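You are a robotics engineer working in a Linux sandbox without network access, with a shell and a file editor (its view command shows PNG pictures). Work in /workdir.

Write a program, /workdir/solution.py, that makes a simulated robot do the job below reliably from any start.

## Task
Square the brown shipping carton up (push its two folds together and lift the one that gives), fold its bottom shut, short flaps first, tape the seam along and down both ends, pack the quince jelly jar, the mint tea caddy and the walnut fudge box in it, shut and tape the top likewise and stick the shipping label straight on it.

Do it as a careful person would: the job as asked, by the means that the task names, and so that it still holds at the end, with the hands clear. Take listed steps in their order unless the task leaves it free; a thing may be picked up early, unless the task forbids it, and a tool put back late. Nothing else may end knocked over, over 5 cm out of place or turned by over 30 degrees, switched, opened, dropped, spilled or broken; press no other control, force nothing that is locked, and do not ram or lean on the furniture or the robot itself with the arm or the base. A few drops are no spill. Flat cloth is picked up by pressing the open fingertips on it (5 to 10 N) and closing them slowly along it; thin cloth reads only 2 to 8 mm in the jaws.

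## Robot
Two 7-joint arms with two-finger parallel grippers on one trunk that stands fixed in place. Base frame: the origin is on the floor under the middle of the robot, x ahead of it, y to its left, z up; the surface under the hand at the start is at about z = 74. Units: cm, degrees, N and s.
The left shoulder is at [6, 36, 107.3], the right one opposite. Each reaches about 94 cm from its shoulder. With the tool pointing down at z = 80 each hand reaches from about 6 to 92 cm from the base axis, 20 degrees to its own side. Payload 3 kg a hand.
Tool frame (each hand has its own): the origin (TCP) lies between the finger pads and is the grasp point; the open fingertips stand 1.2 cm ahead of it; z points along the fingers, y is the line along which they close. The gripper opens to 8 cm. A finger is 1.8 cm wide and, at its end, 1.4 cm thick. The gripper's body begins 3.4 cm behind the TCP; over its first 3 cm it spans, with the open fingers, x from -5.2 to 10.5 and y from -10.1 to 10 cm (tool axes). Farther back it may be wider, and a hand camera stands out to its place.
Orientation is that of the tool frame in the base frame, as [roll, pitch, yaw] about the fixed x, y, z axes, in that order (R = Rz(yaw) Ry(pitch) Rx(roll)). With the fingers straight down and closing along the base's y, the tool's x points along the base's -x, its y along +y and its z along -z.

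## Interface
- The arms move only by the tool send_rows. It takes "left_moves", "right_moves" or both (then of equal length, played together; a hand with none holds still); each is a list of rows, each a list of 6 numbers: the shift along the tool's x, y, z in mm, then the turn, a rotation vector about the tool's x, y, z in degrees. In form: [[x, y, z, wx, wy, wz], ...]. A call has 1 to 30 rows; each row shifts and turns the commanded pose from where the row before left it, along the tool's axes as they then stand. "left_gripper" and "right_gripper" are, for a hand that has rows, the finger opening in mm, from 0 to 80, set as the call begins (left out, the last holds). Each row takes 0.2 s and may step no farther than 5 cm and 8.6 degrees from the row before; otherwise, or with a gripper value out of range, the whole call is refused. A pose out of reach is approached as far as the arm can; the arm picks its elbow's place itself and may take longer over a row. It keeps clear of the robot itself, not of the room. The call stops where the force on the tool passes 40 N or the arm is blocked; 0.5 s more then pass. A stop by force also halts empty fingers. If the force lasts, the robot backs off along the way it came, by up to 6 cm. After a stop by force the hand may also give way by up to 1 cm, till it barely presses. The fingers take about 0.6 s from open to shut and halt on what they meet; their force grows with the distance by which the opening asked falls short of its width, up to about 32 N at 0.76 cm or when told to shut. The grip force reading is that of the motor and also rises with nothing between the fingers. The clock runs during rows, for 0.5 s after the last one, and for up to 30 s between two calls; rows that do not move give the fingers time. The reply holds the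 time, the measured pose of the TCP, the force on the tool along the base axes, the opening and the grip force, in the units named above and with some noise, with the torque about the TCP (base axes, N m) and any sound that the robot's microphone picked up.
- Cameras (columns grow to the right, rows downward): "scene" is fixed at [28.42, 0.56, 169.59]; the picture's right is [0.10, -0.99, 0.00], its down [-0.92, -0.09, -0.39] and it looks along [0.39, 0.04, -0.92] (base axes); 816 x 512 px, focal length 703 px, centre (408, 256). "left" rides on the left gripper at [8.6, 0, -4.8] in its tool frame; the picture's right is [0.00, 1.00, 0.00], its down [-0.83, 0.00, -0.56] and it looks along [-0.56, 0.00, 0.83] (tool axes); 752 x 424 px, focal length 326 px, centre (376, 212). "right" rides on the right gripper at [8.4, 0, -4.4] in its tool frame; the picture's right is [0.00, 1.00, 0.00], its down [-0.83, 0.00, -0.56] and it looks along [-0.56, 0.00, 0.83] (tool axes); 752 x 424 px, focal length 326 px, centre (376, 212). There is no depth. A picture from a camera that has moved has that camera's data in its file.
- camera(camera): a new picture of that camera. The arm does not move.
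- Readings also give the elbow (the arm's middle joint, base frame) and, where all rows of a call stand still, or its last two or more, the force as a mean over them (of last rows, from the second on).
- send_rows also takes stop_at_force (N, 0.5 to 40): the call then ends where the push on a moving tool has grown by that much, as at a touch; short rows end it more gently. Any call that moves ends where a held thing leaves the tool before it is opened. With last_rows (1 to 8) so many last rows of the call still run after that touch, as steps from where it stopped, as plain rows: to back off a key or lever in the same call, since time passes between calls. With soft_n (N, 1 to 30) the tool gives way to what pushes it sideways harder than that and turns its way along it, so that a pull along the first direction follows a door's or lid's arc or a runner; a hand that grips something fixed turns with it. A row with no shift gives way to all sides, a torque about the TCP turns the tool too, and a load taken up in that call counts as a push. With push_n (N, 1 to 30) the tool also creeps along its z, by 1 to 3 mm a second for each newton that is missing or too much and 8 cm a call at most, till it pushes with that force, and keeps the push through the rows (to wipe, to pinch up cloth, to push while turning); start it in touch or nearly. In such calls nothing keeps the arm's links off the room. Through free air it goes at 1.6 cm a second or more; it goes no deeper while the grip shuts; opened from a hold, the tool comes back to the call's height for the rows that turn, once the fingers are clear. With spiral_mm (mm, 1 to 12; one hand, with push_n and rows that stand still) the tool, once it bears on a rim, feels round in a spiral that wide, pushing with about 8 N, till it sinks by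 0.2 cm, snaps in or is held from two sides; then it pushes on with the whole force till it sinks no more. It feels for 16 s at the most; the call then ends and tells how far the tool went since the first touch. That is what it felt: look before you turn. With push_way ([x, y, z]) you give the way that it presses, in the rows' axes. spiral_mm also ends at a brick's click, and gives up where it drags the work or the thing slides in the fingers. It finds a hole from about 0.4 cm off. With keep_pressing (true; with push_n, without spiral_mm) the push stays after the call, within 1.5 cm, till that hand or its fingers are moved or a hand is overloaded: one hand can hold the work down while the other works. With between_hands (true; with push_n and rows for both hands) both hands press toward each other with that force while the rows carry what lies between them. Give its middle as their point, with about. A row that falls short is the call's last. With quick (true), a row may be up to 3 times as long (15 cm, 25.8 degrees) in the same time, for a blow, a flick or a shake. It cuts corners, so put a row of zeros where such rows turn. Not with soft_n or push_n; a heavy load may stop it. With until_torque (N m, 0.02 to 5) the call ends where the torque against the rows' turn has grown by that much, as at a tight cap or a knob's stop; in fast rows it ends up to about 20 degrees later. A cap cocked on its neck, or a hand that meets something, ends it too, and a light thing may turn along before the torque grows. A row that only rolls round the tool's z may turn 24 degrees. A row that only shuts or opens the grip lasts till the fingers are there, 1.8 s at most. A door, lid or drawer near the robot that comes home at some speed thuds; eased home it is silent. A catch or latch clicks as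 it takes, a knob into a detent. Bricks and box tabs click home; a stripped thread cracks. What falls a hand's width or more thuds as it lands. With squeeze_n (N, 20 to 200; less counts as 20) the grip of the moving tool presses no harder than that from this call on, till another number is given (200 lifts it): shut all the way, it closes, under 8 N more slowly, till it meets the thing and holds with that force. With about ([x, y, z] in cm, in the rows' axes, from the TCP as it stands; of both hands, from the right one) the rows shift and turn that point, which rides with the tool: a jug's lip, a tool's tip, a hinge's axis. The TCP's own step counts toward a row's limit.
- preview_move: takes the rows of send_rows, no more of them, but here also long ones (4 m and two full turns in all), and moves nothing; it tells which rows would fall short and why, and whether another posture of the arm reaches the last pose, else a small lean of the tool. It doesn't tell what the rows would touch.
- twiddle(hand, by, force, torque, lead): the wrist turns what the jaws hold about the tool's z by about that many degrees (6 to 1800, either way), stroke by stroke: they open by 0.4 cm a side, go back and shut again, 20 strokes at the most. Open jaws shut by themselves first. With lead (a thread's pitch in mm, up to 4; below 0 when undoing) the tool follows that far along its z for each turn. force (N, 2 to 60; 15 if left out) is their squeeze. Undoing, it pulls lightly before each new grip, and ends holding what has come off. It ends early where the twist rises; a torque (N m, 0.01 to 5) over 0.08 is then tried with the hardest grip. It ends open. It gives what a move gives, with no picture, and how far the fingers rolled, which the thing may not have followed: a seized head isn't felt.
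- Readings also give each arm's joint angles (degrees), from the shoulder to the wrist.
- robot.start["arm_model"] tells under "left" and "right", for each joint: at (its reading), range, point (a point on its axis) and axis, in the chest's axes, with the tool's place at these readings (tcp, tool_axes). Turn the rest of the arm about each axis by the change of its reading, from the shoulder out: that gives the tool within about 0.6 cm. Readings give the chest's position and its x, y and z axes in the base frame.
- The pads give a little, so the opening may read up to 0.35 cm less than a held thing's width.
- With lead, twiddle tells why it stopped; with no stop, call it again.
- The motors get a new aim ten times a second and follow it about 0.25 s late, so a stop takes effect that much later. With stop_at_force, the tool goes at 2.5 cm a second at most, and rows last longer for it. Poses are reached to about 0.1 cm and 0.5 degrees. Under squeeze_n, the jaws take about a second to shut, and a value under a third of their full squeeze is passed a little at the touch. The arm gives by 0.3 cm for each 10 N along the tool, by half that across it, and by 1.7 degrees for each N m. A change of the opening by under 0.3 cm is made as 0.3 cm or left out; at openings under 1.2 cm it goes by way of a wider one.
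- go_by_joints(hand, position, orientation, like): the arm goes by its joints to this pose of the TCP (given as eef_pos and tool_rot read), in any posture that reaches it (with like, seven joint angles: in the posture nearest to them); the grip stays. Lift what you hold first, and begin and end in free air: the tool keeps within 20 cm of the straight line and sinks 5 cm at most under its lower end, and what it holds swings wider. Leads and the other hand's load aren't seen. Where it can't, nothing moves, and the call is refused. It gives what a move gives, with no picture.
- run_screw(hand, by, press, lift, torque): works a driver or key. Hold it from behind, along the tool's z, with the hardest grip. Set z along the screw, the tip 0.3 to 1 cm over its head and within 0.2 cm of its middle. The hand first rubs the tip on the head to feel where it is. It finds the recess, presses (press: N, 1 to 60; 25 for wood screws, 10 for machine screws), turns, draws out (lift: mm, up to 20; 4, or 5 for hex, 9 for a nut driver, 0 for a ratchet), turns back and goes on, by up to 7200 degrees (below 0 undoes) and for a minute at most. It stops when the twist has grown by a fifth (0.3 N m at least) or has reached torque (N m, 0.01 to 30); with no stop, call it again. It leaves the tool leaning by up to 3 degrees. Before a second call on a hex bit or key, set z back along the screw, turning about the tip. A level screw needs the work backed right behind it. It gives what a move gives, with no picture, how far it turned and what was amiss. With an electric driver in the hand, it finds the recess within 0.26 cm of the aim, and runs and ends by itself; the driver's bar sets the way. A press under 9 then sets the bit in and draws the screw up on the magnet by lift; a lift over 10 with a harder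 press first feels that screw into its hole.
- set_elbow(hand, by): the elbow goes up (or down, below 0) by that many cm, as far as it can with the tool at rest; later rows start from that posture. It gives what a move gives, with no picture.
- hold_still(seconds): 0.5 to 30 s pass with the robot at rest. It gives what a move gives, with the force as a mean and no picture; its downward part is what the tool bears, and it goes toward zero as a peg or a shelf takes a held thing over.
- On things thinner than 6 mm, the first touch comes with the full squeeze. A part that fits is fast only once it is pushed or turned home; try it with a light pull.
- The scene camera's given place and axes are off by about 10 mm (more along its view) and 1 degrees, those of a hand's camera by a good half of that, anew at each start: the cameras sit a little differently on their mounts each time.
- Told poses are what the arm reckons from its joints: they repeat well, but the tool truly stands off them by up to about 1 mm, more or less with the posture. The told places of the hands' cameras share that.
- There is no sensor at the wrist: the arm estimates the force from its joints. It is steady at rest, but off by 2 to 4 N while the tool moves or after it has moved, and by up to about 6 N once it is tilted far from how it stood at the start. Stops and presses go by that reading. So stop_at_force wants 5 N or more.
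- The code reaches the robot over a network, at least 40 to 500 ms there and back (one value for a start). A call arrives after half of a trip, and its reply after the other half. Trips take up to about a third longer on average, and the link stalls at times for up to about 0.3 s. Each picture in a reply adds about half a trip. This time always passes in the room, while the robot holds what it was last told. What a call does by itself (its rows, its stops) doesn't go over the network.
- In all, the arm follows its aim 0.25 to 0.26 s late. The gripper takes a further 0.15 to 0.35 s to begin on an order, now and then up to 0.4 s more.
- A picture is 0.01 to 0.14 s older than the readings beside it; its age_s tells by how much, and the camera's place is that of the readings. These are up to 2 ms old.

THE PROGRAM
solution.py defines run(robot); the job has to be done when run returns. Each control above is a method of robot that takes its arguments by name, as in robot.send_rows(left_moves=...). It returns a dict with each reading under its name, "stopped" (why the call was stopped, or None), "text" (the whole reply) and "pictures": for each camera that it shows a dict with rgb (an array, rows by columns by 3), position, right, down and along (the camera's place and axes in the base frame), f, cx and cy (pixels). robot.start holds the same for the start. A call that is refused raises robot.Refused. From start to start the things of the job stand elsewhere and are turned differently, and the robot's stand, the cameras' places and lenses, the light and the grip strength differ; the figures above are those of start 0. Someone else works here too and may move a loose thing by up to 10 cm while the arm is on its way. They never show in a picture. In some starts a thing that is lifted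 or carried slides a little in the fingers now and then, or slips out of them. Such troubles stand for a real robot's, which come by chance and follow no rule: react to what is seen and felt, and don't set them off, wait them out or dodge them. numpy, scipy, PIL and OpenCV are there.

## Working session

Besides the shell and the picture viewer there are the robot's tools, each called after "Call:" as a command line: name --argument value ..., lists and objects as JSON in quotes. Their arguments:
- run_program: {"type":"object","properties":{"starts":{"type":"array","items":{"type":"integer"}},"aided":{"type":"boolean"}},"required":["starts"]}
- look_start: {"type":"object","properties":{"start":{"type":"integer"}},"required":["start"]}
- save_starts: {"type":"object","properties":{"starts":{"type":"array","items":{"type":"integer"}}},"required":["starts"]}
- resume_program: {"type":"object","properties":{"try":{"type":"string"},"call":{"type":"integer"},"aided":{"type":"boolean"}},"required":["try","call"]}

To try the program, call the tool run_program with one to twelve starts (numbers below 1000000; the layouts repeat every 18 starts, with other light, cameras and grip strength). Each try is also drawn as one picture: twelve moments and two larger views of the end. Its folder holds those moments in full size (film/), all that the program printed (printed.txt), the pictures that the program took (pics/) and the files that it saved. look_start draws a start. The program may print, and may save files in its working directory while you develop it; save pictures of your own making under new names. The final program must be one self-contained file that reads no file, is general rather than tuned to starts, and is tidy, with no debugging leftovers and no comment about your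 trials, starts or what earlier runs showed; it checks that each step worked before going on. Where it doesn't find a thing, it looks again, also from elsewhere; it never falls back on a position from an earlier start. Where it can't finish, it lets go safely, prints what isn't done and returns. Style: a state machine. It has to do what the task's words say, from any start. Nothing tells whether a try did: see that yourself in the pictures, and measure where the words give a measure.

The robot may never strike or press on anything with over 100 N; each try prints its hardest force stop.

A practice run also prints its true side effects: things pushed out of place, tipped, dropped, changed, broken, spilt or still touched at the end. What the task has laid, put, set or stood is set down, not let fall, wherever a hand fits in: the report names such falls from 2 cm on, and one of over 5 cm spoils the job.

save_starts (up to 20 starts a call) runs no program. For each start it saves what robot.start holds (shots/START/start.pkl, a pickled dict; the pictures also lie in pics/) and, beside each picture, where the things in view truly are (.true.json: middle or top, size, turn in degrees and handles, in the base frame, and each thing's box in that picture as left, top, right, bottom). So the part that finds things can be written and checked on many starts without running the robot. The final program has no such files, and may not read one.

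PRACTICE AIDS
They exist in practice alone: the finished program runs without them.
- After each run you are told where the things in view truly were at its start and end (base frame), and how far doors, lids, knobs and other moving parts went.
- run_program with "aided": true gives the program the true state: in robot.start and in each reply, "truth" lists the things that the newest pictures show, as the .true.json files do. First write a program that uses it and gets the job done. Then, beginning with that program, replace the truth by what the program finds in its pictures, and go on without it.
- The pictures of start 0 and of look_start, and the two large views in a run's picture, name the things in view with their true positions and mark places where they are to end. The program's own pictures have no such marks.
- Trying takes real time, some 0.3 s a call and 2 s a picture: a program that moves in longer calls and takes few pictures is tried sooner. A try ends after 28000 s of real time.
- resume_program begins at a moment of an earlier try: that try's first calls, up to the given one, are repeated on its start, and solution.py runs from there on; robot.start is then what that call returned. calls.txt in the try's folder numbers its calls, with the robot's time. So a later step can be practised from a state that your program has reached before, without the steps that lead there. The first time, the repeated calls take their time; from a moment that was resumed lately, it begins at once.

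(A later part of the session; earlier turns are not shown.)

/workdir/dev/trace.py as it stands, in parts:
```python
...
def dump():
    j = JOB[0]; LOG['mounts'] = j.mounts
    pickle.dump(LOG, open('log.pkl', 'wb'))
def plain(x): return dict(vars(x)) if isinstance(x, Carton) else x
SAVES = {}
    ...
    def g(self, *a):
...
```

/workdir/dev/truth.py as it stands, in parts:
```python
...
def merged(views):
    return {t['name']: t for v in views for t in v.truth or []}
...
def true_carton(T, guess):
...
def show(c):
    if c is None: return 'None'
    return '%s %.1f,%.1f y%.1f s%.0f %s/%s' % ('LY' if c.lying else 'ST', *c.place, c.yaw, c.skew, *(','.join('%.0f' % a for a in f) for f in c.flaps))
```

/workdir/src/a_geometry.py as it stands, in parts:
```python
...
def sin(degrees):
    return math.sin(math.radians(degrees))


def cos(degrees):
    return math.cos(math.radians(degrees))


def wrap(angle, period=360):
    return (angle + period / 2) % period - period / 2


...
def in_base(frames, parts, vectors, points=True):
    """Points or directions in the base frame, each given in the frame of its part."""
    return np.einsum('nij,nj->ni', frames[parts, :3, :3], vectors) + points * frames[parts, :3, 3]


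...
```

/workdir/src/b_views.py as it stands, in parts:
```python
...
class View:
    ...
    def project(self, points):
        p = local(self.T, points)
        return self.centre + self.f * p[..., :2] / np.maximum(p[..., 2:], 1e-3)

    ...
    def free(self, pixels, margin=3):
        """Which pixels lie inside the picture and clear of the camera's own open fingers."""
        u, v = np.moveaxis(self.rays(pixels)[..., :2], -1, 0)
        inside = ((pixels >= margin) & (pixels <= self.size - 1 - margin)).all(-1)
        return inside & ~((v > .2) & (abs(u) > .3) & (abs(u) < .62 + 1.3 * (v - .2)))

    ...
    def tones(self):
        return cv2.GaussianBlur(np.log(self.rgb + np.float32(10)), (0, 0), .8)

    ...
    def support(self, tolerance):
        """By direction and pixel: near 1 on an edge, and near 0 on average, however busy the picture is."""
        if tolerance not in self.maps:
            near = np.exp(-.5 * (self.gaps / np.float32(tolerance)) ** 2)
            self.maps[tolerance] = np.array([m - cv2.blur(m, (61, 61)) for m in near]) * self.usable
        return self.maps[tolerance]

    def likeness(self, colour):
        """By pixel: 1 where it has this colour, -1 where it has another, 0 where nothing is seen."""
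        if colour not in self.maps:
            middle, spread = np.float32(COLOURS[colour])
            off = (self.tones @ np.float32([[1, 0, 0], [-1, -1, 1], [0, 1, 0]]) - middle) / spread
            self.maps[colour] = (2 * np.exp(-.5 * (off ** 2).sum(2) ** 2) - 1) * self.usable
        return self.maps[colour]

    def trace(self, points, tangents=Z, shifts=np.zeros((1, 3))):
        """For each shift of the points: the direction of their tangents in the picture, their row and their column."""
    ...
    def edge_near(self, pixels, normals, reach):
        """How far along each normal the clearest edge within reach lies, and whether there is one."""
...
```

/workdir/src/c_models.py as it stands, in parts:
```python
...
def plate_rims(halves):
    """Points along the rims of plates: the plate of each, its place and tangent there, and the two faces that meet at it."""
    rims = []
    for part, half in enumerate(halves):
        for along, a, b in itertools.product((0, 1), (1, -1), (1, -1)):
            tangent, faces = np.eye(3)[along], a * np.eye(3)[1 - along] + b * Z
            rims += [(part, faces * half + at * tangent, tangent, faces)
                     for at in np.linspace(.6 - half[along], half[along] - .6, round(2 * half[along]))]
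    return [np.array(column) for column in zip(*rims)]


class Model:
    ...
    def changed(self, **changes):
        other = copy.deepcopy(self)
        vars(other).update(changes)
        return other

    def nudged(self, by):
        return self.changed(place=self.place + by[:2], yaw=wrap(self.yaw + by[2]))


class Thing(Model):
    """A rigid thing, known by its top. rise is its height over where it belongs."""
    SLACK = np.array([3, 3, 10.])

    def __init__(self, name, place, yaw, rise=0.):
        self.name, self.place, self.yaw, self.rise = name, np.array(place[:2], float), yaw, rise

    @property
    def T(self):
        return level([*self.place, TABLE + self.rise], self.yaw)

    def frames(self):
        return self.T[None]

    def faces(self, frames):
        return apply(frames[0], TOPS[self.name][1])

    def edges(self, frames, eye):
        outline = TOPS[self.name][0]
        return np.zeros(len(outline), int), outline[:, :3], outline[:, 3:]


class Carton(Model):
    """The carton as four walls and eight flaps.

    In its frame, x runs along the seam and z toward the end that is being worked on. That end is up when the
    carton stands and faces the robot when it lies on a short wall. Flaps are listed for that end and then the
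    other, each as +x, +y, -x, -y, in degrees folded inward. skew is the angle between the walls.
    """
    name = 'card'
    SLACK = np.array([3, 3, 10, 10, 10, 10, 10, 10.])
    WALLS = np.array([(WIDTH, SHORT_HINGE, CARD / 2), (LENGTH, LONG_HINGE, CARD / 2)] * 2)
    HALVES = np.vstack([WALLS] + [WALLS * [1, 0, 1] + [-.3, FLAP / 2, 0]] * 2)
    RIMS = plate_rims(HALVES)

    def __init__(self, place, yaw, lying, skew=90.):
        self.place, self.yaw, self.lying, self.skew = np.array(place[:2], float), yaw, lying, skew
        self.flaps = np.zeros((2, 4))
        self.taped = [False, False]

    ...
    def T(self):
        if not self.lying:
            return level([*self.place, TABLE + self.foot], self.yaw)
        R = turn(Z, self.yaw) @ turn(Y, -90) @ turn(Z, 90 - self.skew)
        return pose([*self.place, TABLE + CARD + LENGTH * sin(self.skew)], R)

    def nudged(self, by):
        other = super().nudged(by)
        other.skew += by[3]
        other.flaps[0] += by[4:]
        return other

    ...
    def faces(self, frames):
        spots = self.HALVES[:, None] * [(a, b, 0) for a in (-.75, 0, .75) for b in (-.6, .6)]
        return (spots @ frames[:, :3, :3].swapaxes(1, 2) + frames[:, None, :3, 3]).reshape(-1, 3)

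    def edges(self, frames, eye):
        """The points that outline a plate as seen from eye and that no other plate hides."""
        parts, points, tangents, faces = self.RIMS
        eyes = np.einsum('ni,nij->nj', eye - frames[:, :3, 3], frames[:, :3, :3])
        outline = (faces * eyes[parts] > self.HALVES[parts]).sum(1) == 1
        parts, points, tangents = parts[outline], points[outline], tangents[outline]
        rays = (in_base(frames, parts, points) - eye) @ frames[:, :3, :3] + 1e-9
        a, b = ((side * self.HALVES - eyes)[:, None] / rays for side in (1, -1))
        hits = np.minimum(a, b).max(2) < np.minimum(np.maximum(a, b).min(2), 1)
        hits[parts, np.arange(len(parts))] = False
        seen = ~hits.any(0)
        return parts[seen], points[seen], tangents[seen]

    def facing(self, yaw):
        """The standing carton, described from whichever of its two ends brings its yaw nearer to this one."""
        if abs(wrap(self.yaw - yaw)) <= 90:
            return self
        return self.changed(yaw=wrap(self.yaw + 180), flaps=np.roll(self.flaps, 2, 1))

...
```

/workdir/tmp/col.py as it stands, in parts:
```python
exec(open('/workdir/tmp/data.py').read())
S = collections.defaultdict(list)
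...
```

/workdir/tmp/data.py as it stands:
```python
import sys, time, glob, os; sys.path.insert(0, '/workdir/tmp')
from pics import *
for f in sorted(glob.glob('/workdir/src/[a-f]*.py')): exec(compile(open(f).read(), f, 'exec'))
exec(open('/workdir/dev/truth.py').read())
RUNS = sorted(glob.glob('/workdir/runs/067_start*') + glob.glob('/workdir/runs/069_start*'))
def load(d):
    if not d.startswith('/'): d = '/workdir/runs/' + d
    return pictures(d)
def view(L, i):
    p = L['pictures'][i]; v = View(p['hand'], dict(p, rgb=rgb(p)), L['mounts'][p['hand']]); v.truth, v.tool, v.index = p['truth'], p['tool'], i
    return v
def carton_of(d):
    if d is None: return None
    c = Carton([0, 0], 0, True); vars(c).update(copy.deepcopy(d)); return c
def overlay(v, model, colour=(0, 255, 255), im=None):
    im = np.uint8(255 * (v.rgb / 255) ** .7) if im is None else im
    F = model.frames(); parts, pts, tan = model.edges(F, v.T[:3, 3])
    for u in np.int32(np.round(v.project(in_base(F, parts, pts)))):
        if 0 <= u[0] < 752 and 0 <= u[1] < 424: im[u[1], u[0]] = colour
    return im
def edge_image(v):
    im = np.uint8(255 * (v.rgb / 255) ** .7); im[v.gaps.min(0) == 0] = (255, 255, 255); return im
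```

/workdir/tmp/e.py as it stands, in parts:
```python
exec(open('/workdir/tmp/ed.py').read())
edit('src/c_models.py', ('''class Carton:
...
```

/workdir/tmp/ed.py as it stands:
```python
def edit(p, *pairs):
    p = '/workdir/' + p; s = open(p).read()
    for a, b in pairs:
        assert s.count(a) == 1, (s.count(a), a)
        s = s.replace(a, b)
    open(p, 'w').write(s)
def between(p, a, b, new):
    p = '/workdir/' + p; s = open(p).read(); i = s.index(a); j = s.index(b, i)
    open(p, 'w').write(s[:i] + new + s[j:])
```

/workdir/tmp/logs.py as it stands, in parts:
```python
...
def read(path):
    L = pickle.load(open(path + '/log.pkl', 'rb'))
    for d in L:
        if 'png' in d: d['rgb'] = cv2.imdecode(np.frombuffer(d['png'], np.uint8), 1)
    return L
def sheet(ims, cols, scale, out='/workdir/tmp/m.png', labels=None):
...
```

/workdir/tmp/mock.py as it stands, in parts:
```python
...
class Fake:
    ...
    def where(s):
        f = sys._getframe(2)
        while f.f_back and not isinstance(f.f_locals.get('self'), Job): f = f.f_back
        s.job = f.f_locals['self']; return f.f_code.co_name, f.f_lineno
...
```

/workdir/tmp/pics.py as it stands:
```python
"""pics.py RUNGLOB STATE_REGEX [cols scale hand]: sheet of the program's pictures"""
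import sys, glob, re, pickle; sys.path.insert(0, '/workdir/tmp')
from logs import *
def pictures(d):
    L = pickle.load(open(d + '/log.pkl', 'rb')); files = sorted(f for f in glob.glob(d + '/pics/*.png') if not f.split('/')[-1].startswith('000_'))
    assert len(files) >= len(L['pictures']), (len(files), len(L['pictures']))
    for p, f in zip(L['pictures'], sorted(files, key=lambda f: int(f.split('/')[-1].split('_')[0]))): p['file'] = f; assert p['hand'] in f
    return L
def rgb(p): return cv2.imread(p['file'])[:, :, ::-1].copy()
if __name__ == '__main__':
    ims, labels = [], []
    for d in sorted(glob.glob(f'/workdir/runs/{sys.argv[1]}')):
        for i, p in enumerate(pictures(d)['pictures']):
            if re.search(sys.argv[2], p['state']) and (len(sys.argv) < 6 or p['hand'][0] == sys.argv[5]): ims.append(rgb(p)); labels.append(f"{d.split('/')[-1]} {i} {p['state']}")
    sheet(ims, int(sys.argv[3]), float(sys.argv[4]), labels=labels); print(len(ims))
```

View /workdir/tmp/m.png

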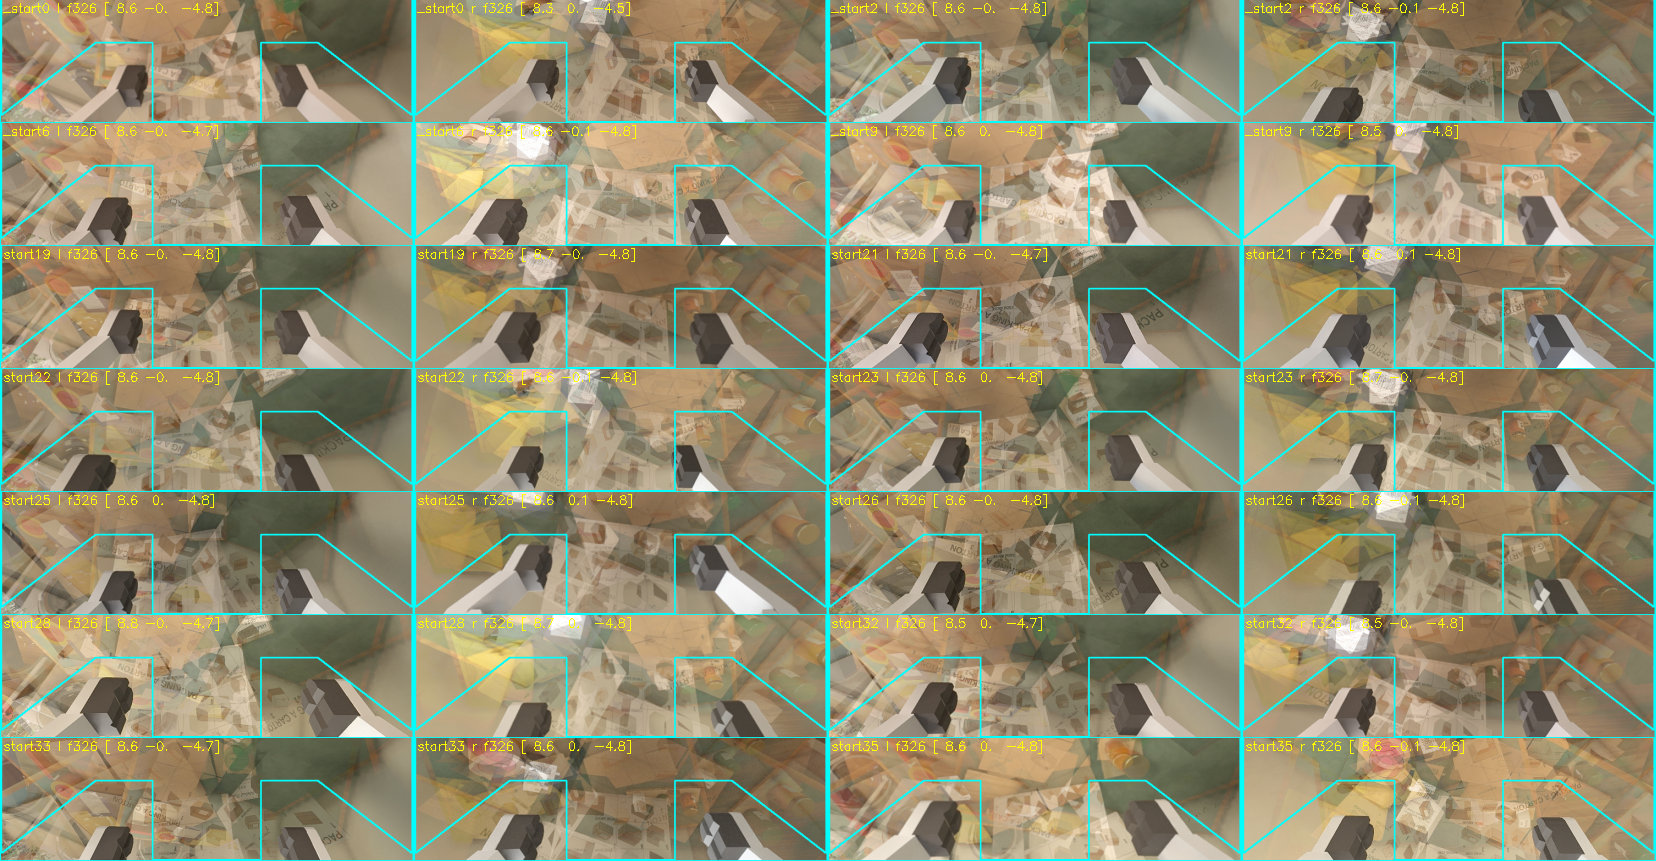

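```bash
cd /workdir && sed -i 's/^EDGE = .*/EDGE = [35, 80, .03]/; s/np.float32(10)), (0, 0), .8)/np.float32(10)), (0, 0), .9)/' src/b_views.py && cat > src/d_finding.py <<'EOF'


# ---------------------------------------------------------------- finding things

STILL = np.zeros((1, 3))


def merit(model, views, tolerance, shifts=STILL):
    """For each shift of the model: how well the pictures bear out its edges, and how well its colour."""
    frames, edges, colour, count = model.frames(), 0, 0, 0
    for view in views:
        parts, points, tangents = model.edges(frames, view.T[:3, 3])
        spots = view.trace(in_base(frames, parts, points), in_base(frames, parts, tangents, False), shifts)
        edges, count = edges + view.support(tolerance)[spots].sum(1), count + len(parts)
        colour = colour + view.likeness(model.name)[view.trace(model.faces(frames), Z, shifts)[1:]].mean(1)
    return edges / count, colour / len(views), count


def search(model, views, reach, swing, step, spin, keep=1):
    """The best placings of a model, on a grid of shifts and turns about where it stands."""
    xs, ys, yaws = (np.arange(-(most // by), most // by + 1) * by for most, by in zip((*np.broadcast_to(reach, 2), swing), (step, step, spin)))
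    shifts = np.array(list(itertools.product(xs, ys, [0])))
    scale = np.mean([view.f / np.linalg.norm(view.T[:3, 3] - model.T[:3, 3]) for view in views])
    tolerance = min((2, 3.5, 6), key=lambda pixels: abs(pixels - .6 * step * scale))
    scores = []
    for yaw in yaws:
        edges, colour, _ = merit(model.changed(yaw=model.yaw + yaw), views, tolerance, shifts)
        scores.append(edges + P['colour'] * colour)
    scores, found = np.array(scores), []
    for _ in range(keep):
        i, j = np.unravel_index(scores.argmax(), scores.shape)
        found.append(model.changed(place=model.place + shifts[j, :2], yaw=wrap(model.yaw + yaws[i])))
        scores[np.ix_(abs(yaws - yaws[i]) <= 3 * spin, abs(shifts - shifts[j]).max(1) <= 2 * step)] = -9
    return found


def fit(model, views, reaches=(5, 3, 2)):
    """Draws a model onto the edges in the pictures. Also gives the share of its outline that was met."""
    for reach in reaches:
        frames, marks, count = model.frames(), [], 0
        for view in views:
            parts, points, tangents = model.edges(frames, view.T[:3, 3])
            pixels, further = (view.project(in_base(frames, parts, points + k * tangents)) for k in (0, .1))
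            normals = (further - pixels)[:, ::-1] * [1, -1]
            normals /= np.linalg.norm(normals, axis=1, keepdims=True) + 1e-9
            offsets, met = view.edge_near(pixels, normals, reach)
            use = met & view.free(pixels)
            marks.append((view, parts[use], points[use], normals[use], (pixels + offsets[:, None] * normals)[use]))
            count += view.free(pixels).sum()

        def misses(by):
            moved = model.nudged(by).frames()
            return np.concatenate([((view.project(in_base(moved, parts, points)) - goals) * normals).sum(1)
                                   for view, parts, points, normals, goals in marks] + [by / model.SLACK])

        result = least_squares(misses, 0 * model.SLACK, loss='cauchy', f_scale=reach / 3, x_scale=model.SLACK, ftol=1e-3)
        model = model.nudged(result.x)
    return model, (abs(result.fun[:-len(model.SLACK)]) < 1.2).sum() / max(count, 20)


def settle_flaps(carton, views):
    """Tries each upper flap at all angles and leaves it at the one that the pictures bear out best."""
    for flap in (1, 3, 0, 2):
        options = []
        for change in np.arange(-168, 169, 6):
            other = carton.changed()
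            other.flaps[0, flap] += change
            if -125 < other.flaps[0, flap] < (100 if flap % 2 else 150):
                edges, colour, count = merit(other, views, 2)
                options.append(((edges[0] - P['base']) * count + P['fc'] * len(views) * colour[0] - P['prior'] * min(abs(change) / 30, 1), other))
        carton = max(options, key=lambda option: option[0])[1]
    return carton


def find_carton(views, guess):
    options = []
    for rough in search(guess, views, 12, 24, 1.2, 6, keep=3):
        options.append(fit(search(rough, views, 1.5, 6, .5, 2)[0], views, (5, 3)))
    carton = max(options, key=lambda option: option[1])[0]
    for _ in range(2):
        carton, share = fit(settle_flaps(carton, views), views)
    carton.share = share
    return carton


P = dict(colour=.3, base=.25, fc=30, prior=3)
EOF
cat > tmp/tc.py <<'EOF'
"""tc.py PART NPARTS [perturb cm] [state regex] [k=v ...]: carton finds against the truth"""
exec(open('/workdir/tmp/data.py').read())
part, n = int(sys.argv[1]), int(sys.argv[2]); pert = float(sys.argv[3]); pat = sys.argv[4]
for a in sys.argv[5:]: exec(a)
out = []
for d in RUNS[part::n]:
    L = load(d)
    for k, f in enumerate(L['finds']):
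        if f['kind'] != 'carton' or f['state'] == 'survey' or f['out'] is None or not re.search(pat, f['state']): continue
        rng = np.random.default_rng(k); g, tr = carton_of(f['guess']), carton_of(f['out'])
        if pert: a = rng.uniform(0, 360); g = g.changed(place=g.place + pert * np.array([cos(a), sin(a)]), yaw=g.yaw + rng.uniform(-15, 15))
        vs = [view(L, i) for i in f['views']]; t = time.time(); c = find_carton(vs, g); t = time.time() - t
        out.append(dict(run=d.split('/')[-1], k=k, state=f['state'], views=f['views'], guess=vars(g), true=vars(tr), got=c and vars(c), t=t))
pickle.dump(out, open(f'/workdir/tmp/tc{part}.pkl', 'wb'))
EOF
cat > tmp/tcs.py <<'EOF'
exec(open('/workdir/tmp/data.py').read())
R = [r for p in sys.argv[1].split(',') for r in pickle.load(open(f'/workdir/tmp/tc{p}.pkl', 'rb'))]
E = collections.defaultdict(list); bad = 0
for r in R:
    c, t = carton_of(r['got']), carton_of(r['true'])
    if c is not None and not t.lying: c = c.facing(t.yaw)
    e = None if c is None else np.r_[c.place - t.place, wrap(c.yaw - t.yaw), c.skew - t.skew, c.flaps[0] - t.flaps[0]]
    hidden = min(t.flaps[0, 1::2]) > 30
    if c is None or c.lying != t.lying or (abs(e) > [.4, .4, 1.5, 3, 99 if hidden else 8, 8, 99 if hidden else 8, 8]).any():
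        bad += 1
        if bad <= int(sys.argv[2]): print(r['run'], r['k'], r['state'], len(r['views']), '\n   true', show(t), '\n   got ', show(c), c and '%.2f' % getattr(c, 'share', 0))
    else: E[r['state'] + (' shut' if hidden else '')].append([*e, getattr(c, 'share', 0), r['t']])
for k, a in E.items():
    a = np.array(a); print('%-22s%3d' % (k, len(a)), *['%5.2f±%.2f' % (m, s) for m, s in zip(a.mean(0)[:2], a.std(0))], *['%4.1f±%.1f' % (m, s) for m, s in zip(a.mean(0)[2:8], a.std(0)[2:])], 'sh %.2f..%.2f t%.1f' % (a[:, 8].min(), a[:, 8].max(), a[:, 9].mean()))
print(bad, 'bad of', len(R))
EOF
export OMP_NUM_THREADS=1 OPENBLAS_NUM_THREADS=1; time (python3 tmp/tc.py 0 7 0 . & python3 tmp/tc.py 1 7 0 . ; wait); python3 tmp/tcs.py 0,1 25
```

```text
067_start0 8 lay_out 2 
   true LY 57.2,8.5 y-0.0 s2 0,0,-0,0/0,0,-0,0 
   got  LY 64.3,4.1 y0.5 s1 4,-3,9,-3/0,0,0,0 0.64
067_start0 9 lay_out 2 
   true LY 57.7,8.2 y-1.0 s2 0,0,-0,0/0,0,-0,0 
   got  LY 57.8,8.3 y-0.7 s0 1,0,10,-5/0,0,-0,0 0.67
067_start0 10 check_square 2 
   true LY 57.7,12.6 y-1.2 s89 0,0,0,0/0,0,-0,0 
   got  LY 57.8,12.6 y-0.8 s89 -0,-0,-9,-1/0,0,-0,0 0.90
067_start0 11 fold_short_flaps 2 
   true ST 59.2,2.1 y88.5 s75 86,-0,86,0/0,-0,0,0 
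   got  ST 59.3,2.6 y88.5 s81 2,-1,1,4/0,0,-0,0 0.64
067_start0 12 fold_short_flaps 2 
   true ST 59.2,2.3 y86.5 s87 81,-1,85,-1/0,1,0,0 
   got  ST 59.2,1.4 y86.5 s82 75,-3,90,88/0,-0,0,0 0.62
067_start0 14 fold_long_flaps 2 
   true ST 59.6,4.8 y-0.2 s90 82,57,85,57/0,1,0,0 
   got  ST 59.6,4.7 y0.0 s90 84,18,86,17/0,0,0,0 0.77
067_start0 18 tape 1 
   true ST 59.5,4.8 y-0.1 s90 90,90,90,90/0,1,0,0 
   got  ST 59.4,4.9 y0.4 s91 92,49,87,49/0,1,0,0 0.85
067_start0 19 check_tape 2 
   true ST 60.9,4.8 y0.1 s90 90,90,90,90/0,1,0,1 
   got  ST 60.9,4.9 y-0.1 s91 83,48,82,90/0,1,0,0 0.62
067_start0 23 spread_flaps 2 
   true ST 59.8,3.9 y0.2 s90 0,-75,0,-75/90,90,90,90 
   got  ST 59.8,4.0 y0.2 s90 1,-0,1,-2/90,90,90,90 0.74
067_start0 26 put_gift 1 
   true ST 59.7,3.9 y0.5 s90 0,-72,0,-72/90,90,90,90 
   got  ST 59.8,3.9 y0.6 s90 1,89,-1,-72/90,90,90,90 0.91
067_start0 29 put_gift 1 
   true ST 59.7,3.9 y0.5 s90 0,-72,0,-72/90,90,90,90 
   got  ST 59.8,3.9 y0.5 s90 1,94,-1,-72/90,90,90,90 0.91
067_start0 32 put_gift 1 
   true ST 59.7,3.9 y0.5 s90 0,-72,0,-72/90,90,90,90 
   got  ST 59.8,3.8 y0.5 s90 85,94,0,-72/90,90,90,90 0.84
067_start0 33 check_gift 2 
   true ST 59.7,3.9 y0.5 s90 0,-2,0,-2/90,90,90,90 
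   got  ST 59.7,3.9 y0.6 s90 1,-72,1,-73/90,90,90,90 0.83
067_start0 36 fold_short_flaps 2 
   true ST 59.6,4.0 y90.1 s90 60,-3,86,-3/90,90,90,90 
   got  ST 59.7,3.9 y90.3 s90 -0,-4,1,-3/90,90,90,90 0.76
067_start0 41 fold_long_flaps 2 
   true ST 59.5,4.1 y-179.7 s90 54,57,82,57/90,90,90,90 
   got  ST 59.5,4.1 y-179.6 s90 54,-3,83,-5/90,90,90,90 0.78
067_start0 45 tape 1 
   true ST 59.6,4.5 y1.0 s90 90,90,90,90/90,90,90,90 
   got  ST 59.5,4.5 y1.3 s90 83,37,84,37/90,90,90,90 0.83
067_start0 46 check_tape 2 
   true ST 60.4,4.5 y1.1 s90 90,90,90,90/90,90,90,90 
   got  ST 60.4,4.5 y1.3 s90 82,71,89,87/90,90,90,90 0.66
067_start0 49 stick_label 1 
   true ST 60.4,4.5 y1.1 s90 90,90,90,90/90,90,90,90 
   got  ST 60.3,4.6 y1.3 s90 86,53,81,86/90,90,90,90 0.81
069_start23 8 lay_out 2 
   true LY 54.2,-3.4 y-0.0 s2 0,0,-0,0/0,0,0,0 
   got  LY 69.1,-5.8 y0.1 s1 0,3,13,-5/0,0,0,0 0.65
069_start23 9 lay_out 2 
   true LY 54.6,-3.3 y-1.3 s2 0,0,-0,0/0,0,-0,0 
   got  LY 54.5,-3.2 y-1.1 s0 0,2,13,-5/0,0,0,0 0.65
069_start23 11 fold_short_flaps 2 
   true ST 63.4,-7.8 y83.9 s75 90,-0,90,1/0,-0,0,0 
   got  ST 66.4,-8.4 y66.9 s92 4,99,1,8/0,0,-0,0 0.59
069_start23 12 fold_short_flaps 2 
   true ST 63.4,-7.9 y81.4 s87 98,-1,99,-1/0,1,0,0 
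   got  ST 63.4,-6.8 y81.7 s80 56,-4,102,-1/0,-0,0,0 0.62
069_start23 13 fold_long_flaps 2 
   true ST 63.7,-6.0 y-6.1 s88 92,57,92,57/0,0,0,1 
   got  ST 63.6,-5.8 y-6.3 s88 91,-0,92,-2/0,1,0,0 0.82
069_start23 17 tape 1 
   true ST 63.7,-6.2 y-6.4 s87 90,90,90,90/0,0,0,1 
   got  ST 63.5,-6.0 y-6.3 s88 88,52,92,51/0,0,0,1 0.90
069_start23 18 check_tape 2 
   true ST 63.6,-6.5 y-6.3 s87 92,90,92,90/0,-0,0,2 
   got  ST 63.5,-6.3 y-6.5 s88 80,50,82,98/0,0,0,1 0.72
fold_long_flaps         9 -0.02±0.07  0.03±0.09 -0.2±0.3  0.1±0.3 -0.1±1.1 -0.8±0.8  0.3±1.0  0.5±1.4 sh 0.74..0.86 t1.1
fold_long_flaps shut    6 -0.02±0.10  0.07±0.06  0.1±0.2  0.1±0.2 -1.2±1.3  0.1±0.8 -2.8±4.5 -0.1±1.5 sh 0.82..0.92 t1.1
stand_up                1  0.08±0.00 -0.02±0.00  0.2±0.0  0.2±0.0 -0.6±0.0 -0.4±0.0  7.0±0.0 -2.3±0.0 sh 0.82..0.82 t1.1
spread_flaps            6 -0.01±0.11  0.04±0.08  0.2±0.1 -0.0±0.1  0.2±0.6 -0.1±1.2  0.2±0.8 -0.3±0.3 sh 0.83..0.93 t1.2
check_gift              6 -0.01±0.10  0.05±0.06  0.2±0.0  0.1±0.1  0.7±0.2  0.9±0.9  0.1±0.3 -0.6±0.1 sh 0.79..0.91 t1.2
raise_flaps             3 -0.01±0.10  0.10±0.05  0.1±0.1  0.0±0.1  0.4±0.1 -0.5±0.1  0.4±0.3 -1.1±0.4 sh 0.72..0.83 t1.2
fold_short_flaps        7  0.01±0.10  0.07±0.06  0.1±0.1 -0.0±0.2 -0.0±1.8 -0.8±0.5 -0.8±2.3 -0.4±0.7 sh 0.74..0.86 t1.2
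smooth_label shut       3 -0.00±0.14  0.08±0.08  0.1±0.0  0.2±0.0  7.5±5.9  0.9±0.4 -4.3±47.9 -1.2±0.1 sh 0.73..0.78 t1.1
check_square            2 -0.04±0.11  0.05±0.05  0.3±0.0  0.2±0.0 -1.8±0.7 -0.1±0.3  2.3±3.2  0.8±0.3 sh 0.85..0.86 t1.2
check_tape shut         1 -0.20±0.00  0.16±0.00  0.1±0.0 -0.1±0.0  0.5±0.0 -0.6±0.0 -8.3±0.0 -0.7±0.0 sh 0.69..0.69 t1.1
check_label shut        2 -0.05±0.13  0.13±0.06  0.1±0.1  0.2±0.1  8.4±9.5  0.5±0.2 -20.1±27.3 -2.2±0.8 sh 0.72..0.80 t1.1
put_gift                3  0.09±0.01  0.03±0.01  0.3±0.0 -0.4±0.0  0.9±0.1 -0.4±0.2 -1.7±0.1 -0.4±0.1 sh 0.89..0.92 t0.7
55 bad of 104
real	1m8.999s
user	1m53.004s
sys	0m1.391s
```

```bash
cd /workdir && sed -i 's/^def plain(x): return dict(vars(x)) if/def plain(x): return copy.deepcopy(vars(x)) if/' dev/trace.py && python3 - <<'EOF'
exec(open('/workdir/tmp/ed.py').read())
edit('tmp/tc.py', ("vs = [view(L, i) for i in f['views']]; t =", "vs = [view(L, i) for i in f['views']]; tr = true_carton(merged(vs), carton_of(f['guess'])); t ="))
exec(open('/workdir/tmp/data.py').read())
L=load('067_start0'); ims=[]
for k,ang in ((26,89),(32,94),(11,0),(19,48)):
    f=L['finds'][k]; vs=[view(L,i) for i in f['views']]; tr=true_carton(merged(vs),carton_of(f['guess'])); print(show(tr), tr.height-tr.T[2,3])
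    v=vs[0]; im=edge_image(v); ims.append(overlay(v,tr,(0,255,255),im)[40:424,170:580])
    if k!=11:
        s=[]
        for a in (-84,-78,-72,-66,-40,0,42,48,54,78,84,90,96):
            o=tr.changed(); o.flaps[0,1]=a; e,c,n=merit(o,vs,2); s.append('%d:%.0f/%d/%.2f'%(a,(e[0]-.25)*n,n,c[0]))
        print(*s)
sheet(ims,4,1.15)
EOF
```

```text
ST 59.7,3.9 y0.5 s90 0,-72,0,-72/90,90,90,90 -0.09076683706479116
-84:88/257/0.90 -78:95/257/0.90 -72:104/258/0.90 -66:97/258/0.90 -40:103/280/0.90 0:110/281/0.91 42:86/257/0.90 48:101/277/0.91 54:94/277/0.90 78:97/278/0.91 84:107/278/0.91 90:112/277/0.91 96:114/284/0.91
ST 59.7,3.9 y0.5 s90 0,-72,0,-72/90,90,90,90 -0.07213845814406739
-84:71/257/0.68 -78:81/257/0.68 -72:90/258/0.68 -66:80/258/0.68 -40:91/280/0.68 0:96/281/0.69 42:70/257/0.68 48:83/277/0.70 54:76/277/0.69 78:78/278/0.69 84:84/278/0.67 90:88/277/0.67 96:95/284/0.67
ST 59.2,2.1 y88.5 s75 -2,-0,0,0/0,-0,0,0 -0.07340851928708503
ST 60.9,4.8 y0.1 s90 90,90,90,90/0,1,0,1 -0.07395073394260976
-84:38/544/0.35 -78:37/544/0.35 -72:37/544/0.35 -66:46/563/0.36 -40:50/595/0.34 0:67/553/0.38 42:86/499/0.42 48:96/519/0.42 54:91/501/0.43 78:76/466/0.43 84:81/465/0.39 90:95/469/0.39 96:92/482/0.39
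```

View /workdir/tmp/m.png

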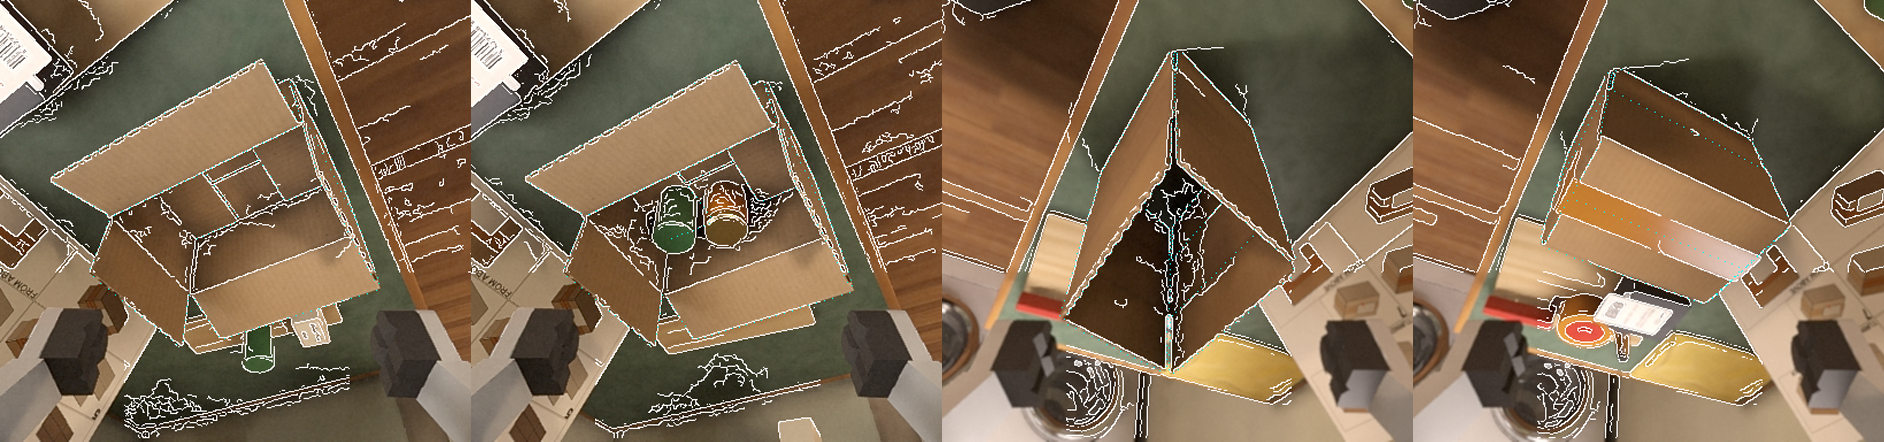

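```bash
cd /workdir && cat > tmp/e.py <<'EOF'
exec(open('/workdir/tmp/ed.py').read())
edit('src/c_models.py', ('''            tangent, faces = np.eye(3)[along], a * np.eye(3)[1 - along] + b * Z
            rims += [(part, faces * half + at * tangent, tangent, faces)
                     for at in np.linspace(.6 - half[along], half[along] - .6, round(2 * half[along]))]
''', '''            tangent, faces = np.eye(3)[along], a * np.eye(3)[1 - along] + b * Z
            if part < 4 or faces[1] >= 0:
                rims += [(part, faces * half + at * tangent, tangent, faces)
                         for at in np.linspace(.6 - half[along], half[along] - .6, round(2 * half[along]))]
'''), ('''        hits[parts, np.arange(len(parts))] = False
''', '''        hinged = np.where((parts < 4) & (tangents[:, 0] > 0), parts + np.where(points[:, 1] > 0, 4, 8), parts)
        hits[[parts, hinged], np.arange(len(parts))] = False
'''), ("    SLACK = np.array([3, 3, 10.])\n", "    slack = np.array([3, 3, 10.])\n"),
("    SLACK = np.array([3, 3, 10, 10, 10, 10, 10, 10.])\n", ""),
('''    def nudged(self, by):
        other = super()''', '''    @property
    def slack(self):
        """How freely place, yaw, skew and the upper flaps may be fitted."""
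        flat = self.skew < 10
        return np.array([3, 3, 10, 0 if flat else 10] + [0 if flat or self.taped[0] else 5] * 4)

    def nudged(self, by):
        other = super()'''))
edit('src/d_finding.py', ('''            moved = model.nudged(by).frames()''', '''            moved = model.nudged(by * model.slack).frames()'''),
 ("[by / model.SLACK]", "[by]"), ("0 * model.SLACK, loss='cauchy', f_scale=reach / 3, x_scale=model.SLACK, ftol=1e-3)", "0. * model.slack, loss='cauchy', f_scale=reach / 3, ftol=1e-3)"),
 ("model.nudged(result.x)", "model.nudged(result.x * model.slack)"), ("len(model.SLACK)", "len(result.x)"))
between('src/d_finding.py', "def find_carton", "P = dict", '''def worth(model, views):
    edges, colour, count = merit(model, views, 2)
    return (edges[0] - P['base']) * count + P['fc'] * len(views) * colour[0]


def find_carton(views, guess):
    options = []
    for skew in (78, 90, 102) if guess.skew > 10 and guess.flaps[:, ::2].max() < 30 else [guess.skew]:
        for rough in search(guess.changed(skew=skew), views, 12, 24, 1.2, 6, keep=3):
            options.append(fit(search(rough, views, 1.5, 6, .5, 2)[0], views, (5, 3))[0])
    carton = max(options, key=lambda option: worth(option, views))
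    for _ in range(2):
        if len(views) > 1 and carton.slack.all():
            carton = settle_flaps(carton, views)
        carton, share = fit(carton, views)
    carton.share = share
    return carton


''')
edit('src/d_finding.py', ('''                edges, colour, count = merit(other, views, 2)
                options.append(((edges[0] - P['base']) * count + P['fc'] * len(views) * colour[0] - P['prior']''', '''                options.append((worth(other, views) - P['prior']'''))
EOF
python3 tmp/e.py; export OMP_NUM_THREADS=1 OPENBLAS_NUM_THREADS=1; time (python3 tmp/tc.py 0 2 0 . & python3 tmp/tc.py 1 2 0 . ; wait); python3 tmp/tcs.py 0,1 25
```

```text
067_start0 10 check_square 2 
   true LY 57.7,12.6 y-1.2 s89 0,0,0,0/0,0,-0,0 
   got  LY 57.8,12.6 y-0.8 s89 -0,-0,-10,-1/0,0,-0,0 0.78
067_start0 12 fold_short_flaps 2 
   true ST 59.2,2.3 y86.5 s87 81,-1,85,-1/0,1,0,0 
   got  ST 59.5,3.7 y86.5 s76 69,-5,91,-1/0,-0,0,0 0.51
067_start6 10 check_square 2 
   true LY 63.9,-0.4 y0.2 s88 0,0,0,1/0,0,-0,0 
   got  LY 63.9,-0.5 y0.2 s88 -0,-1,-9,-1/0,0,-0,0 0.88
067_start6 12 fold_short_flaps 2 
   true ST 63.4,-7.4 y81.0 s87 82,-2,82,-1/0,1,0,0 
   got  ST 63.6,-6.7 y80.7 s80 54,-3,91,-2/0,-0,0,0 0.62
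069_start19 12 fold_short_flaps 2 
   true ST 63.2,-7.8 y81.1 s87 99,-2,99,-1/0,1,0,0 
   got  ST 63.3,-7.4 y81.1 s84 93,-4,101,-2/0,0,0,0 0.64
069_start19 20 stand_up 2 
   true LY 61.8,-6.2 y-0.3 s93 0,0,0,1/91,90,92,90 
   got  LY 61.8,-7.1 y-0.3 s89 -2,-4,-0,-1/92,90,92,90 0.71
069_start22 12 fold_short_flaps 2 
   true ST 59.5,2.5 y86.0 s87 98,-2,99,-1/0,1,0,0 
   got  ST 59.6,3.3 y85.9 s81 86,-4,91,-1/0,-0,0,0 0.61
069_start25 20 stand_up 2 
   true LY 61.9,-11.6 y0.7 s93 0,0,0,1/93,90,91,90 
   got  LY 62.0,-12.0 y0.7 s89 3,-0,-16,0/94,90,92,90 0.78
069_start28 13 fold_short_flaps 2 
   true ST 59.2,-2.7 y86.8 s88 92,-2,92,-1/0,1,1,-0 
   got  ST 59.4,-1.2 y87.0 s77 58,-4,92,-1/0,0,1,-0 0.58
069_start33 11 check_square 2 
   true LY 62.3,1.8 y-1.0 s89 0,0,0,1/0,0,0,0 
   got  LY 62.4,1.6 y-0.8 s89 -2,-0,-12,0/0,0,0,0 0.82
069_start33 13 fold_short_flaps 2 
   true ST 68.2,-7.3 y67.1 s89 89,-1,94,-2/0,1,0,0 
   got  ST 67.7,-8.9 y67.2 s79 89,-0,96,96/0,-0,0,0 0.57
067_start2 10 check_square 2 
   true LY 65.4,1.7 y-0.2 s88 0,0,0,0/0,0,-0,0 
   got  LY 65.3,1.7 y-0.2 s88 -1,-0,-10,-1/0,0,-0,0 0.83
067_start2 12 fold_short_flaps 2 
   true ST 63.5,-7.3 y80.3 s87 81,-2,82,-2/0,1,0,0 
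   got  ST 63.6,-6.7 y80.1 s83 85,-3,93,-1/0,-0,0,0 0.61
067_start9 12 fold_short_flaps 2 
   true ST 59.4,2.3 y87.8 s88 82,-2,83,-2/0,1,0,0 
   got  ST 59.6,2.9 y87.9 s82 76,-4,92,-1/0,-0,0,0 0.61
067_start9 20 stand_up 2 
   true LY 61.8,4.0 y1.7 s90 0,0,0,1/90,90,90,90 
   got  LY 61.9,3.9 y1.6 s90 -3,1,-9,1/90,90,90,90 0.89
069_start21 12 fold_short_flaps 2 
   true ST 59.2,-2.6 y88.1 s90 92,-2,93,-1/0,1,0,0 
   got  ST 59.1,-1.3 y87.7 s80 67,-4,98,-1/0,0,0,0 0.64
069_start23 12 fold_short_flaps 2 
   true ST 63.4,-7.9 y81.4 s87 98,-1,99,-1/0,1,0,0 
   got  ST 63.3,-6.9 y81.4 s81 54,-4,101,-1/0,-0,0,0 0.64
069_start23 20 stand_up 2 
   true LY 62.0,-6.7 y1.1 s93 0,-0,0,1/92,90,91,90 
   got  LY 61.9,-6.9 y1.2 s90 -3,-2,-11,-0/92,90,92,90 0.72
069_start26 10 check_square 2 
   true LY 59.6,4.8 y0.2 s90 0,0,0,1/0,0,-0,-0 
   got  LY 59.7,4.7 y0.3 s90 -1,-0,-11,-1/0,0,-0,0 0.81
069_start26 12 fold_short_flaps 2 
   true ST 59.4,-2.5 y86.3 s87 100,-1,101,-2/0,1,0,-0 
   got  ST 59.8,-1.2 y86.1 s76 93,99,89,-1/0,-0,0,-0 0.53
069_start26 17 tape 1 
   true ST 59.6,-1.1 y-0.2 s87 94,53,93,53/0,1,0,1 
   got  ST 59.6,-1.0 y0.4 s88 90,44,96,51/0,1,0,1 0.82
069_start26 20 stand_up 2 
   true LY 61.9,-1.4 y0.6 s93 0,0,0,1/92,90,93,90 
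   got  LY 62.0,-2.3 y0.5 s89 -2,-1,7,-1/93,90,94,90 0.73
069_start32 13 fold_short_flaps 2 
   true ST 63.4,-12.6 y80.4 s88 89,-2,93,-1/0,1,1,-0 
   got  ST 63.7,-11.3 y80.7 s76 55,-4,-2,-1/0,-0,1,-0 0.56
069_start32 21 stand_up 2 
   true LY 61.3,-10.5 y4.8 s93 1,0,0,1/92,90,90,90 
   got  LY 61.4,-11.1 y5.0 s89 2,-12,6,2/93,90,90,90 0.67
069_start35 12 fold_short_flaps 2 
   true ST 67.9,7.7 y67.7 s87 100,-1,100,-2/0,1,0,0 
   got  ST 66.9,6.3 y67.7 s74 89,-1,88,-4/0,0,0,0 0.53
lay_out                31 -0.01±0.08  0.06±0.06  0.0±0.1  0.0±0.0  0.0±0.0  0.0±0.0  0.0±0.0  0.0±0.0 sh 0.59..0.73 t0.5
fold_short_flaps       55  0.00±0.07 -0.02±0.09  0.1±0.1  0.1±0.2  0.0±0.6 -0.7±0.7  0.2±0.7 -0.0±0.9 sh 0.70..0.85 t1.2
fold_long_flaps        43  0.02±0.07 -0.00±0.08 -0.1±0.2  0.1±0.2 -0.2±0.8 -0.7±0.8 -0.3±1.0 -0.6±1.0 sh 0.68..0.89 t1.0
fold_long_flaps shut   26 -0.02±0.08  0.01±0.09 -0.0±0.2  0.2±0.3 -1.0±1.7 -0.4±1.4 -1.1±1.5 -0.5±1.3 sh 0.66..0.86 t1.0
tape shut              25 -0.07±0.09  0.10±0.11  0.1±0.4  0.7±0.4 -1.7±1.8 -1.5±1.6 -2.3±3.5 -1.1±1.1 sh 0.68..0.87 t0.3
check_tape shut        26  0.03±0.09  0.03±0.10 -0.1±0.3  0.2±0.3 -0.8±1.1 -0.3±0.0 -1.1±1.4 -0.3±0.1 sh 0.62..0.78 t0.5
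stand_up                7  0.04±0.06 -0.12±0.13  0.1±0.2 -0.6±1.0 -1.0±1.8 -0.1±1.2  1.5±4.0 -0.5±1.7 sh 0.68..0.94 t1.0
spread_flaps           39 -0.00±0.08 -0.01±0.08  0.1±0.1  0.0±0.2 -0.0±0.8 -0.2±1.1  0.3±0.6 -0.5±0.8 sh 0.73..0.88 t1.0
put_gift               39  0.00±0.09 -0.07±0.09  0.1±0.1 -0.2±0.2  0.4±0.5  0.5±0.8 -0.0±1.0  0.6±1.3 sh 0.82..0.94 t0.3
check_gift             39 -0.01±0.08 -0.01±0.06  0.1±0.1  0.0±0.2  0.2±0.4  1.1±0.7  0.1±0.5 -0.2±0.8 sh 0.69..0.87 t1.1
raise_flaps            13 -0.01±0.07  0.01±0.08  0.0±0.1  0.0±0.1  0.2±1.0 -0.9±0.5  0.4±0.3 -0.8±0.4 sh 0.71..0.83 t1.1
stick_label shut       13 -0.00±0.08 -0.01±0.06  0.2±0.2 -0.1±0.5  0.0±0.0  0.0±0.0  0.0±0.0  0.0±0.0 sh 0.56..0.69 t0.3
smooth_label shut      13  0.02±0.09  0.03±0.09 -0.1±0.2  0.2±0.2  0.0±0.1  0.0±0.0  0.0±0.0  0.0±0.0 sh 0.66..0.76 t0.5
check_square            9  0.00±0.07  0.02±0.05  0.1±0.1  0.1±0.1 -2.3±1.3 -0.0±0.5  0.4±3.7 -0.5±1.2 sh 0.78..0.86 t1.5
check_label shut       10  0.02±0.09  0.06±0.10 -0.1±0.2  0.2±0.2  0.0±0.0  0.0±0.0  0.0±0.0  0.0±0.0 sh 0.67..0.75 t0.5
25 bad of 413
real	3m3.397s
user	5m39.037s
sys	0m5.367s
```

```bash
cd /workdir && cat > tmp/e.py <<'EOF'
exec(open('/workdir/tmp/ed.py').read())
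edit('src/c_models.py', ('''        flat = self.skew < 10
        return np.array([3, 3, 10, 0 if flat else 10] + [0 if flat or self.taped[0] else 5] * 4)''', '''        return np.array([3, 3, 10, 10 * (self.skew > 10)] + [0 if self.lying or self.taped[0] else 5] * 4)'''))
between('src/d_finding.py', "    options = []\n    for skew in", "    for _ in range(2):", '''    def best(options, count=1):
        return sorted(options, key=lambda option: -worth(option, views))[:count]

    flat, loose = guess.skew < 10, guess.flaps[:, ::2].max() < 30
    skews = [guess.skew] if flat else (78, 90, 102) if loose else [90]
    rough = [found for skew in skews for found in search(guess.changed(skew=skew), views, 12, 24, 1.2, 6, keep=3)]
    finer = [search(option.changed(skew=option.skew + change), views, 1.5, 6, .5, 2)[0]
             for option in rough for change in ([0] if flat else (-4, 0, 4))]
    carton, = best([fit(option, views, (5, 3))[0] for option in best(finer, 4)])
''')
EOF
python3 tmp/e.py; export OMP_NUM_THREADS=1 OPENBLAS_NUM_THREADS=1; time (python3 tmp/tc.py 0 2 0 . & python3 tmp/tc.py 1 2 0 . ; wait); python3 tmp/tcs.py 0,1 25
```

```text
069_start26 17 tape 1 
   true ST 59.6,-1.1 y-0.2 s87 94,53,93,53/0,1,0,1 
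   got  ST 59.6,-1.0 y0.4 s88 90,44,95,51/0,1,0,1 0.82
lay_out                31 -0.01±0.08  0.06±0.06  0.0±0.1  0.0±0.0  0.0±0.0  0.0±0.0  0.0±0.0  0.0±0.0 sh 0.59..0.73 t0.6
check_square           14  0.02±0.07 -0.01±0.06  0.1±0.1  0.1±0.1 -0.2±0.7 -0.0±0.0 -0.5±0.4 -0.7±0.6 sh 0.75..0.86 t1.3
fold_short_flaps       68  0.00±0.08 -0.03±0.09  0.1±0.1  0.1±0.2  0.1±0.6 -0.8±0.6  0.0±0.8  0.1±0.9 sh 0.70..0.84 t1.5
fold_long_flaps        43  0.02±0.07 -0.00±0.08 -0.1±0.2  0.1±0.2 -0.2±0.8 -0.7±0.8 -0.3±1.0 -0.6±1.0 sh 0.68..0.89 t1.3
fold_long_flaps shut   26 -0.02±0.08  0.01±0.09 -0.0±0.2  0.3±0.3 -0.7±2.1 -0.3±1.4 -1.2±1.4 -0.5±1.4 sh 0.66..0.86 t1.3
tape shut              25 -0.08±0.10  0.11±0.12  0.1±0.3  0.6±0.7 -1.9±1.9 -1.1±2.1 -2.2±3.0 -1.1±1.1 sh 0.66..0.87 t0.4
check_tape shut        26  0.03±0.09  0.03±0.10 -0.1±0.3  0.2±0.3 -0.8±1.1 -0.3±0.0 -1.1±1.4 -0.3±0.1 sh 0.62..0.79 t0.7
stand_up               13  0.04±0.07 -0.02±0.07  0.1±0.1 -0.0±0.2  0.0±0.0  0.0±0.1 -0.2±0.3  0.2±0.1 sh 0.82..0.94 t0.7
spread_flaps           39 -0.00±0.08 -0.01±0.08  0.1±0.1  0.0±0.2  0.0±0.8 -0.2±1.0  0.3±0.6 -0.5±0.7 sh 0.73..0.89 t1.4
put_gift               39  0.00±0.09 -0.07±0.09  0.1±0.1 -0.2±0.2  0.4±0.5  0.5±0.8  0.1±1.0  0.5±1.2 sh 0.81..0.94 t0.4
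check_gift             39 -0.01±0.08 -0.01±0.06  0.1±0.1  0.0±0.2  0.2±0.4  1.1±0.7  0.2±0.5 -0.2±0.8 sh 0.70..0.87 t1.4
raise_flaps            13 -0.01±0.07  0.01±0.08  0.0±0.1  0.0±0.1  0.2±1.0 -0.9±0.5  0.4±0.3 -0.8±0.4 sh 0.71..0.83 t1.4
stick_label shut       13 -0.00±0.08 -0.01±0.06  0.1±0.2 -0.1±0.4  0.0±0.0  0.0±0.0  0.0±0.0  0.0±0.0 sh 0.56..0.69 t0.4
smooth_label shut      13  0.02±0.09  0.03±0.09 -0.1±0.2  0.2±0.2  0.0±0.1  0.0±0.0  0.0±0.0  0.0±0.0 sh 0.66..0.76 t0.7
check_label shut       10  0.02±0.09  0.06±0.10 -0.1±0.2  0.2±0.2  0.0±0.0  0.0±0.0  0.0±0.0  0.0±0.0 sh 0.68..0.75 t0.7
1 bad of 413
real	3m51.305s
user	7m9.825s
sys	0m5.601s
```

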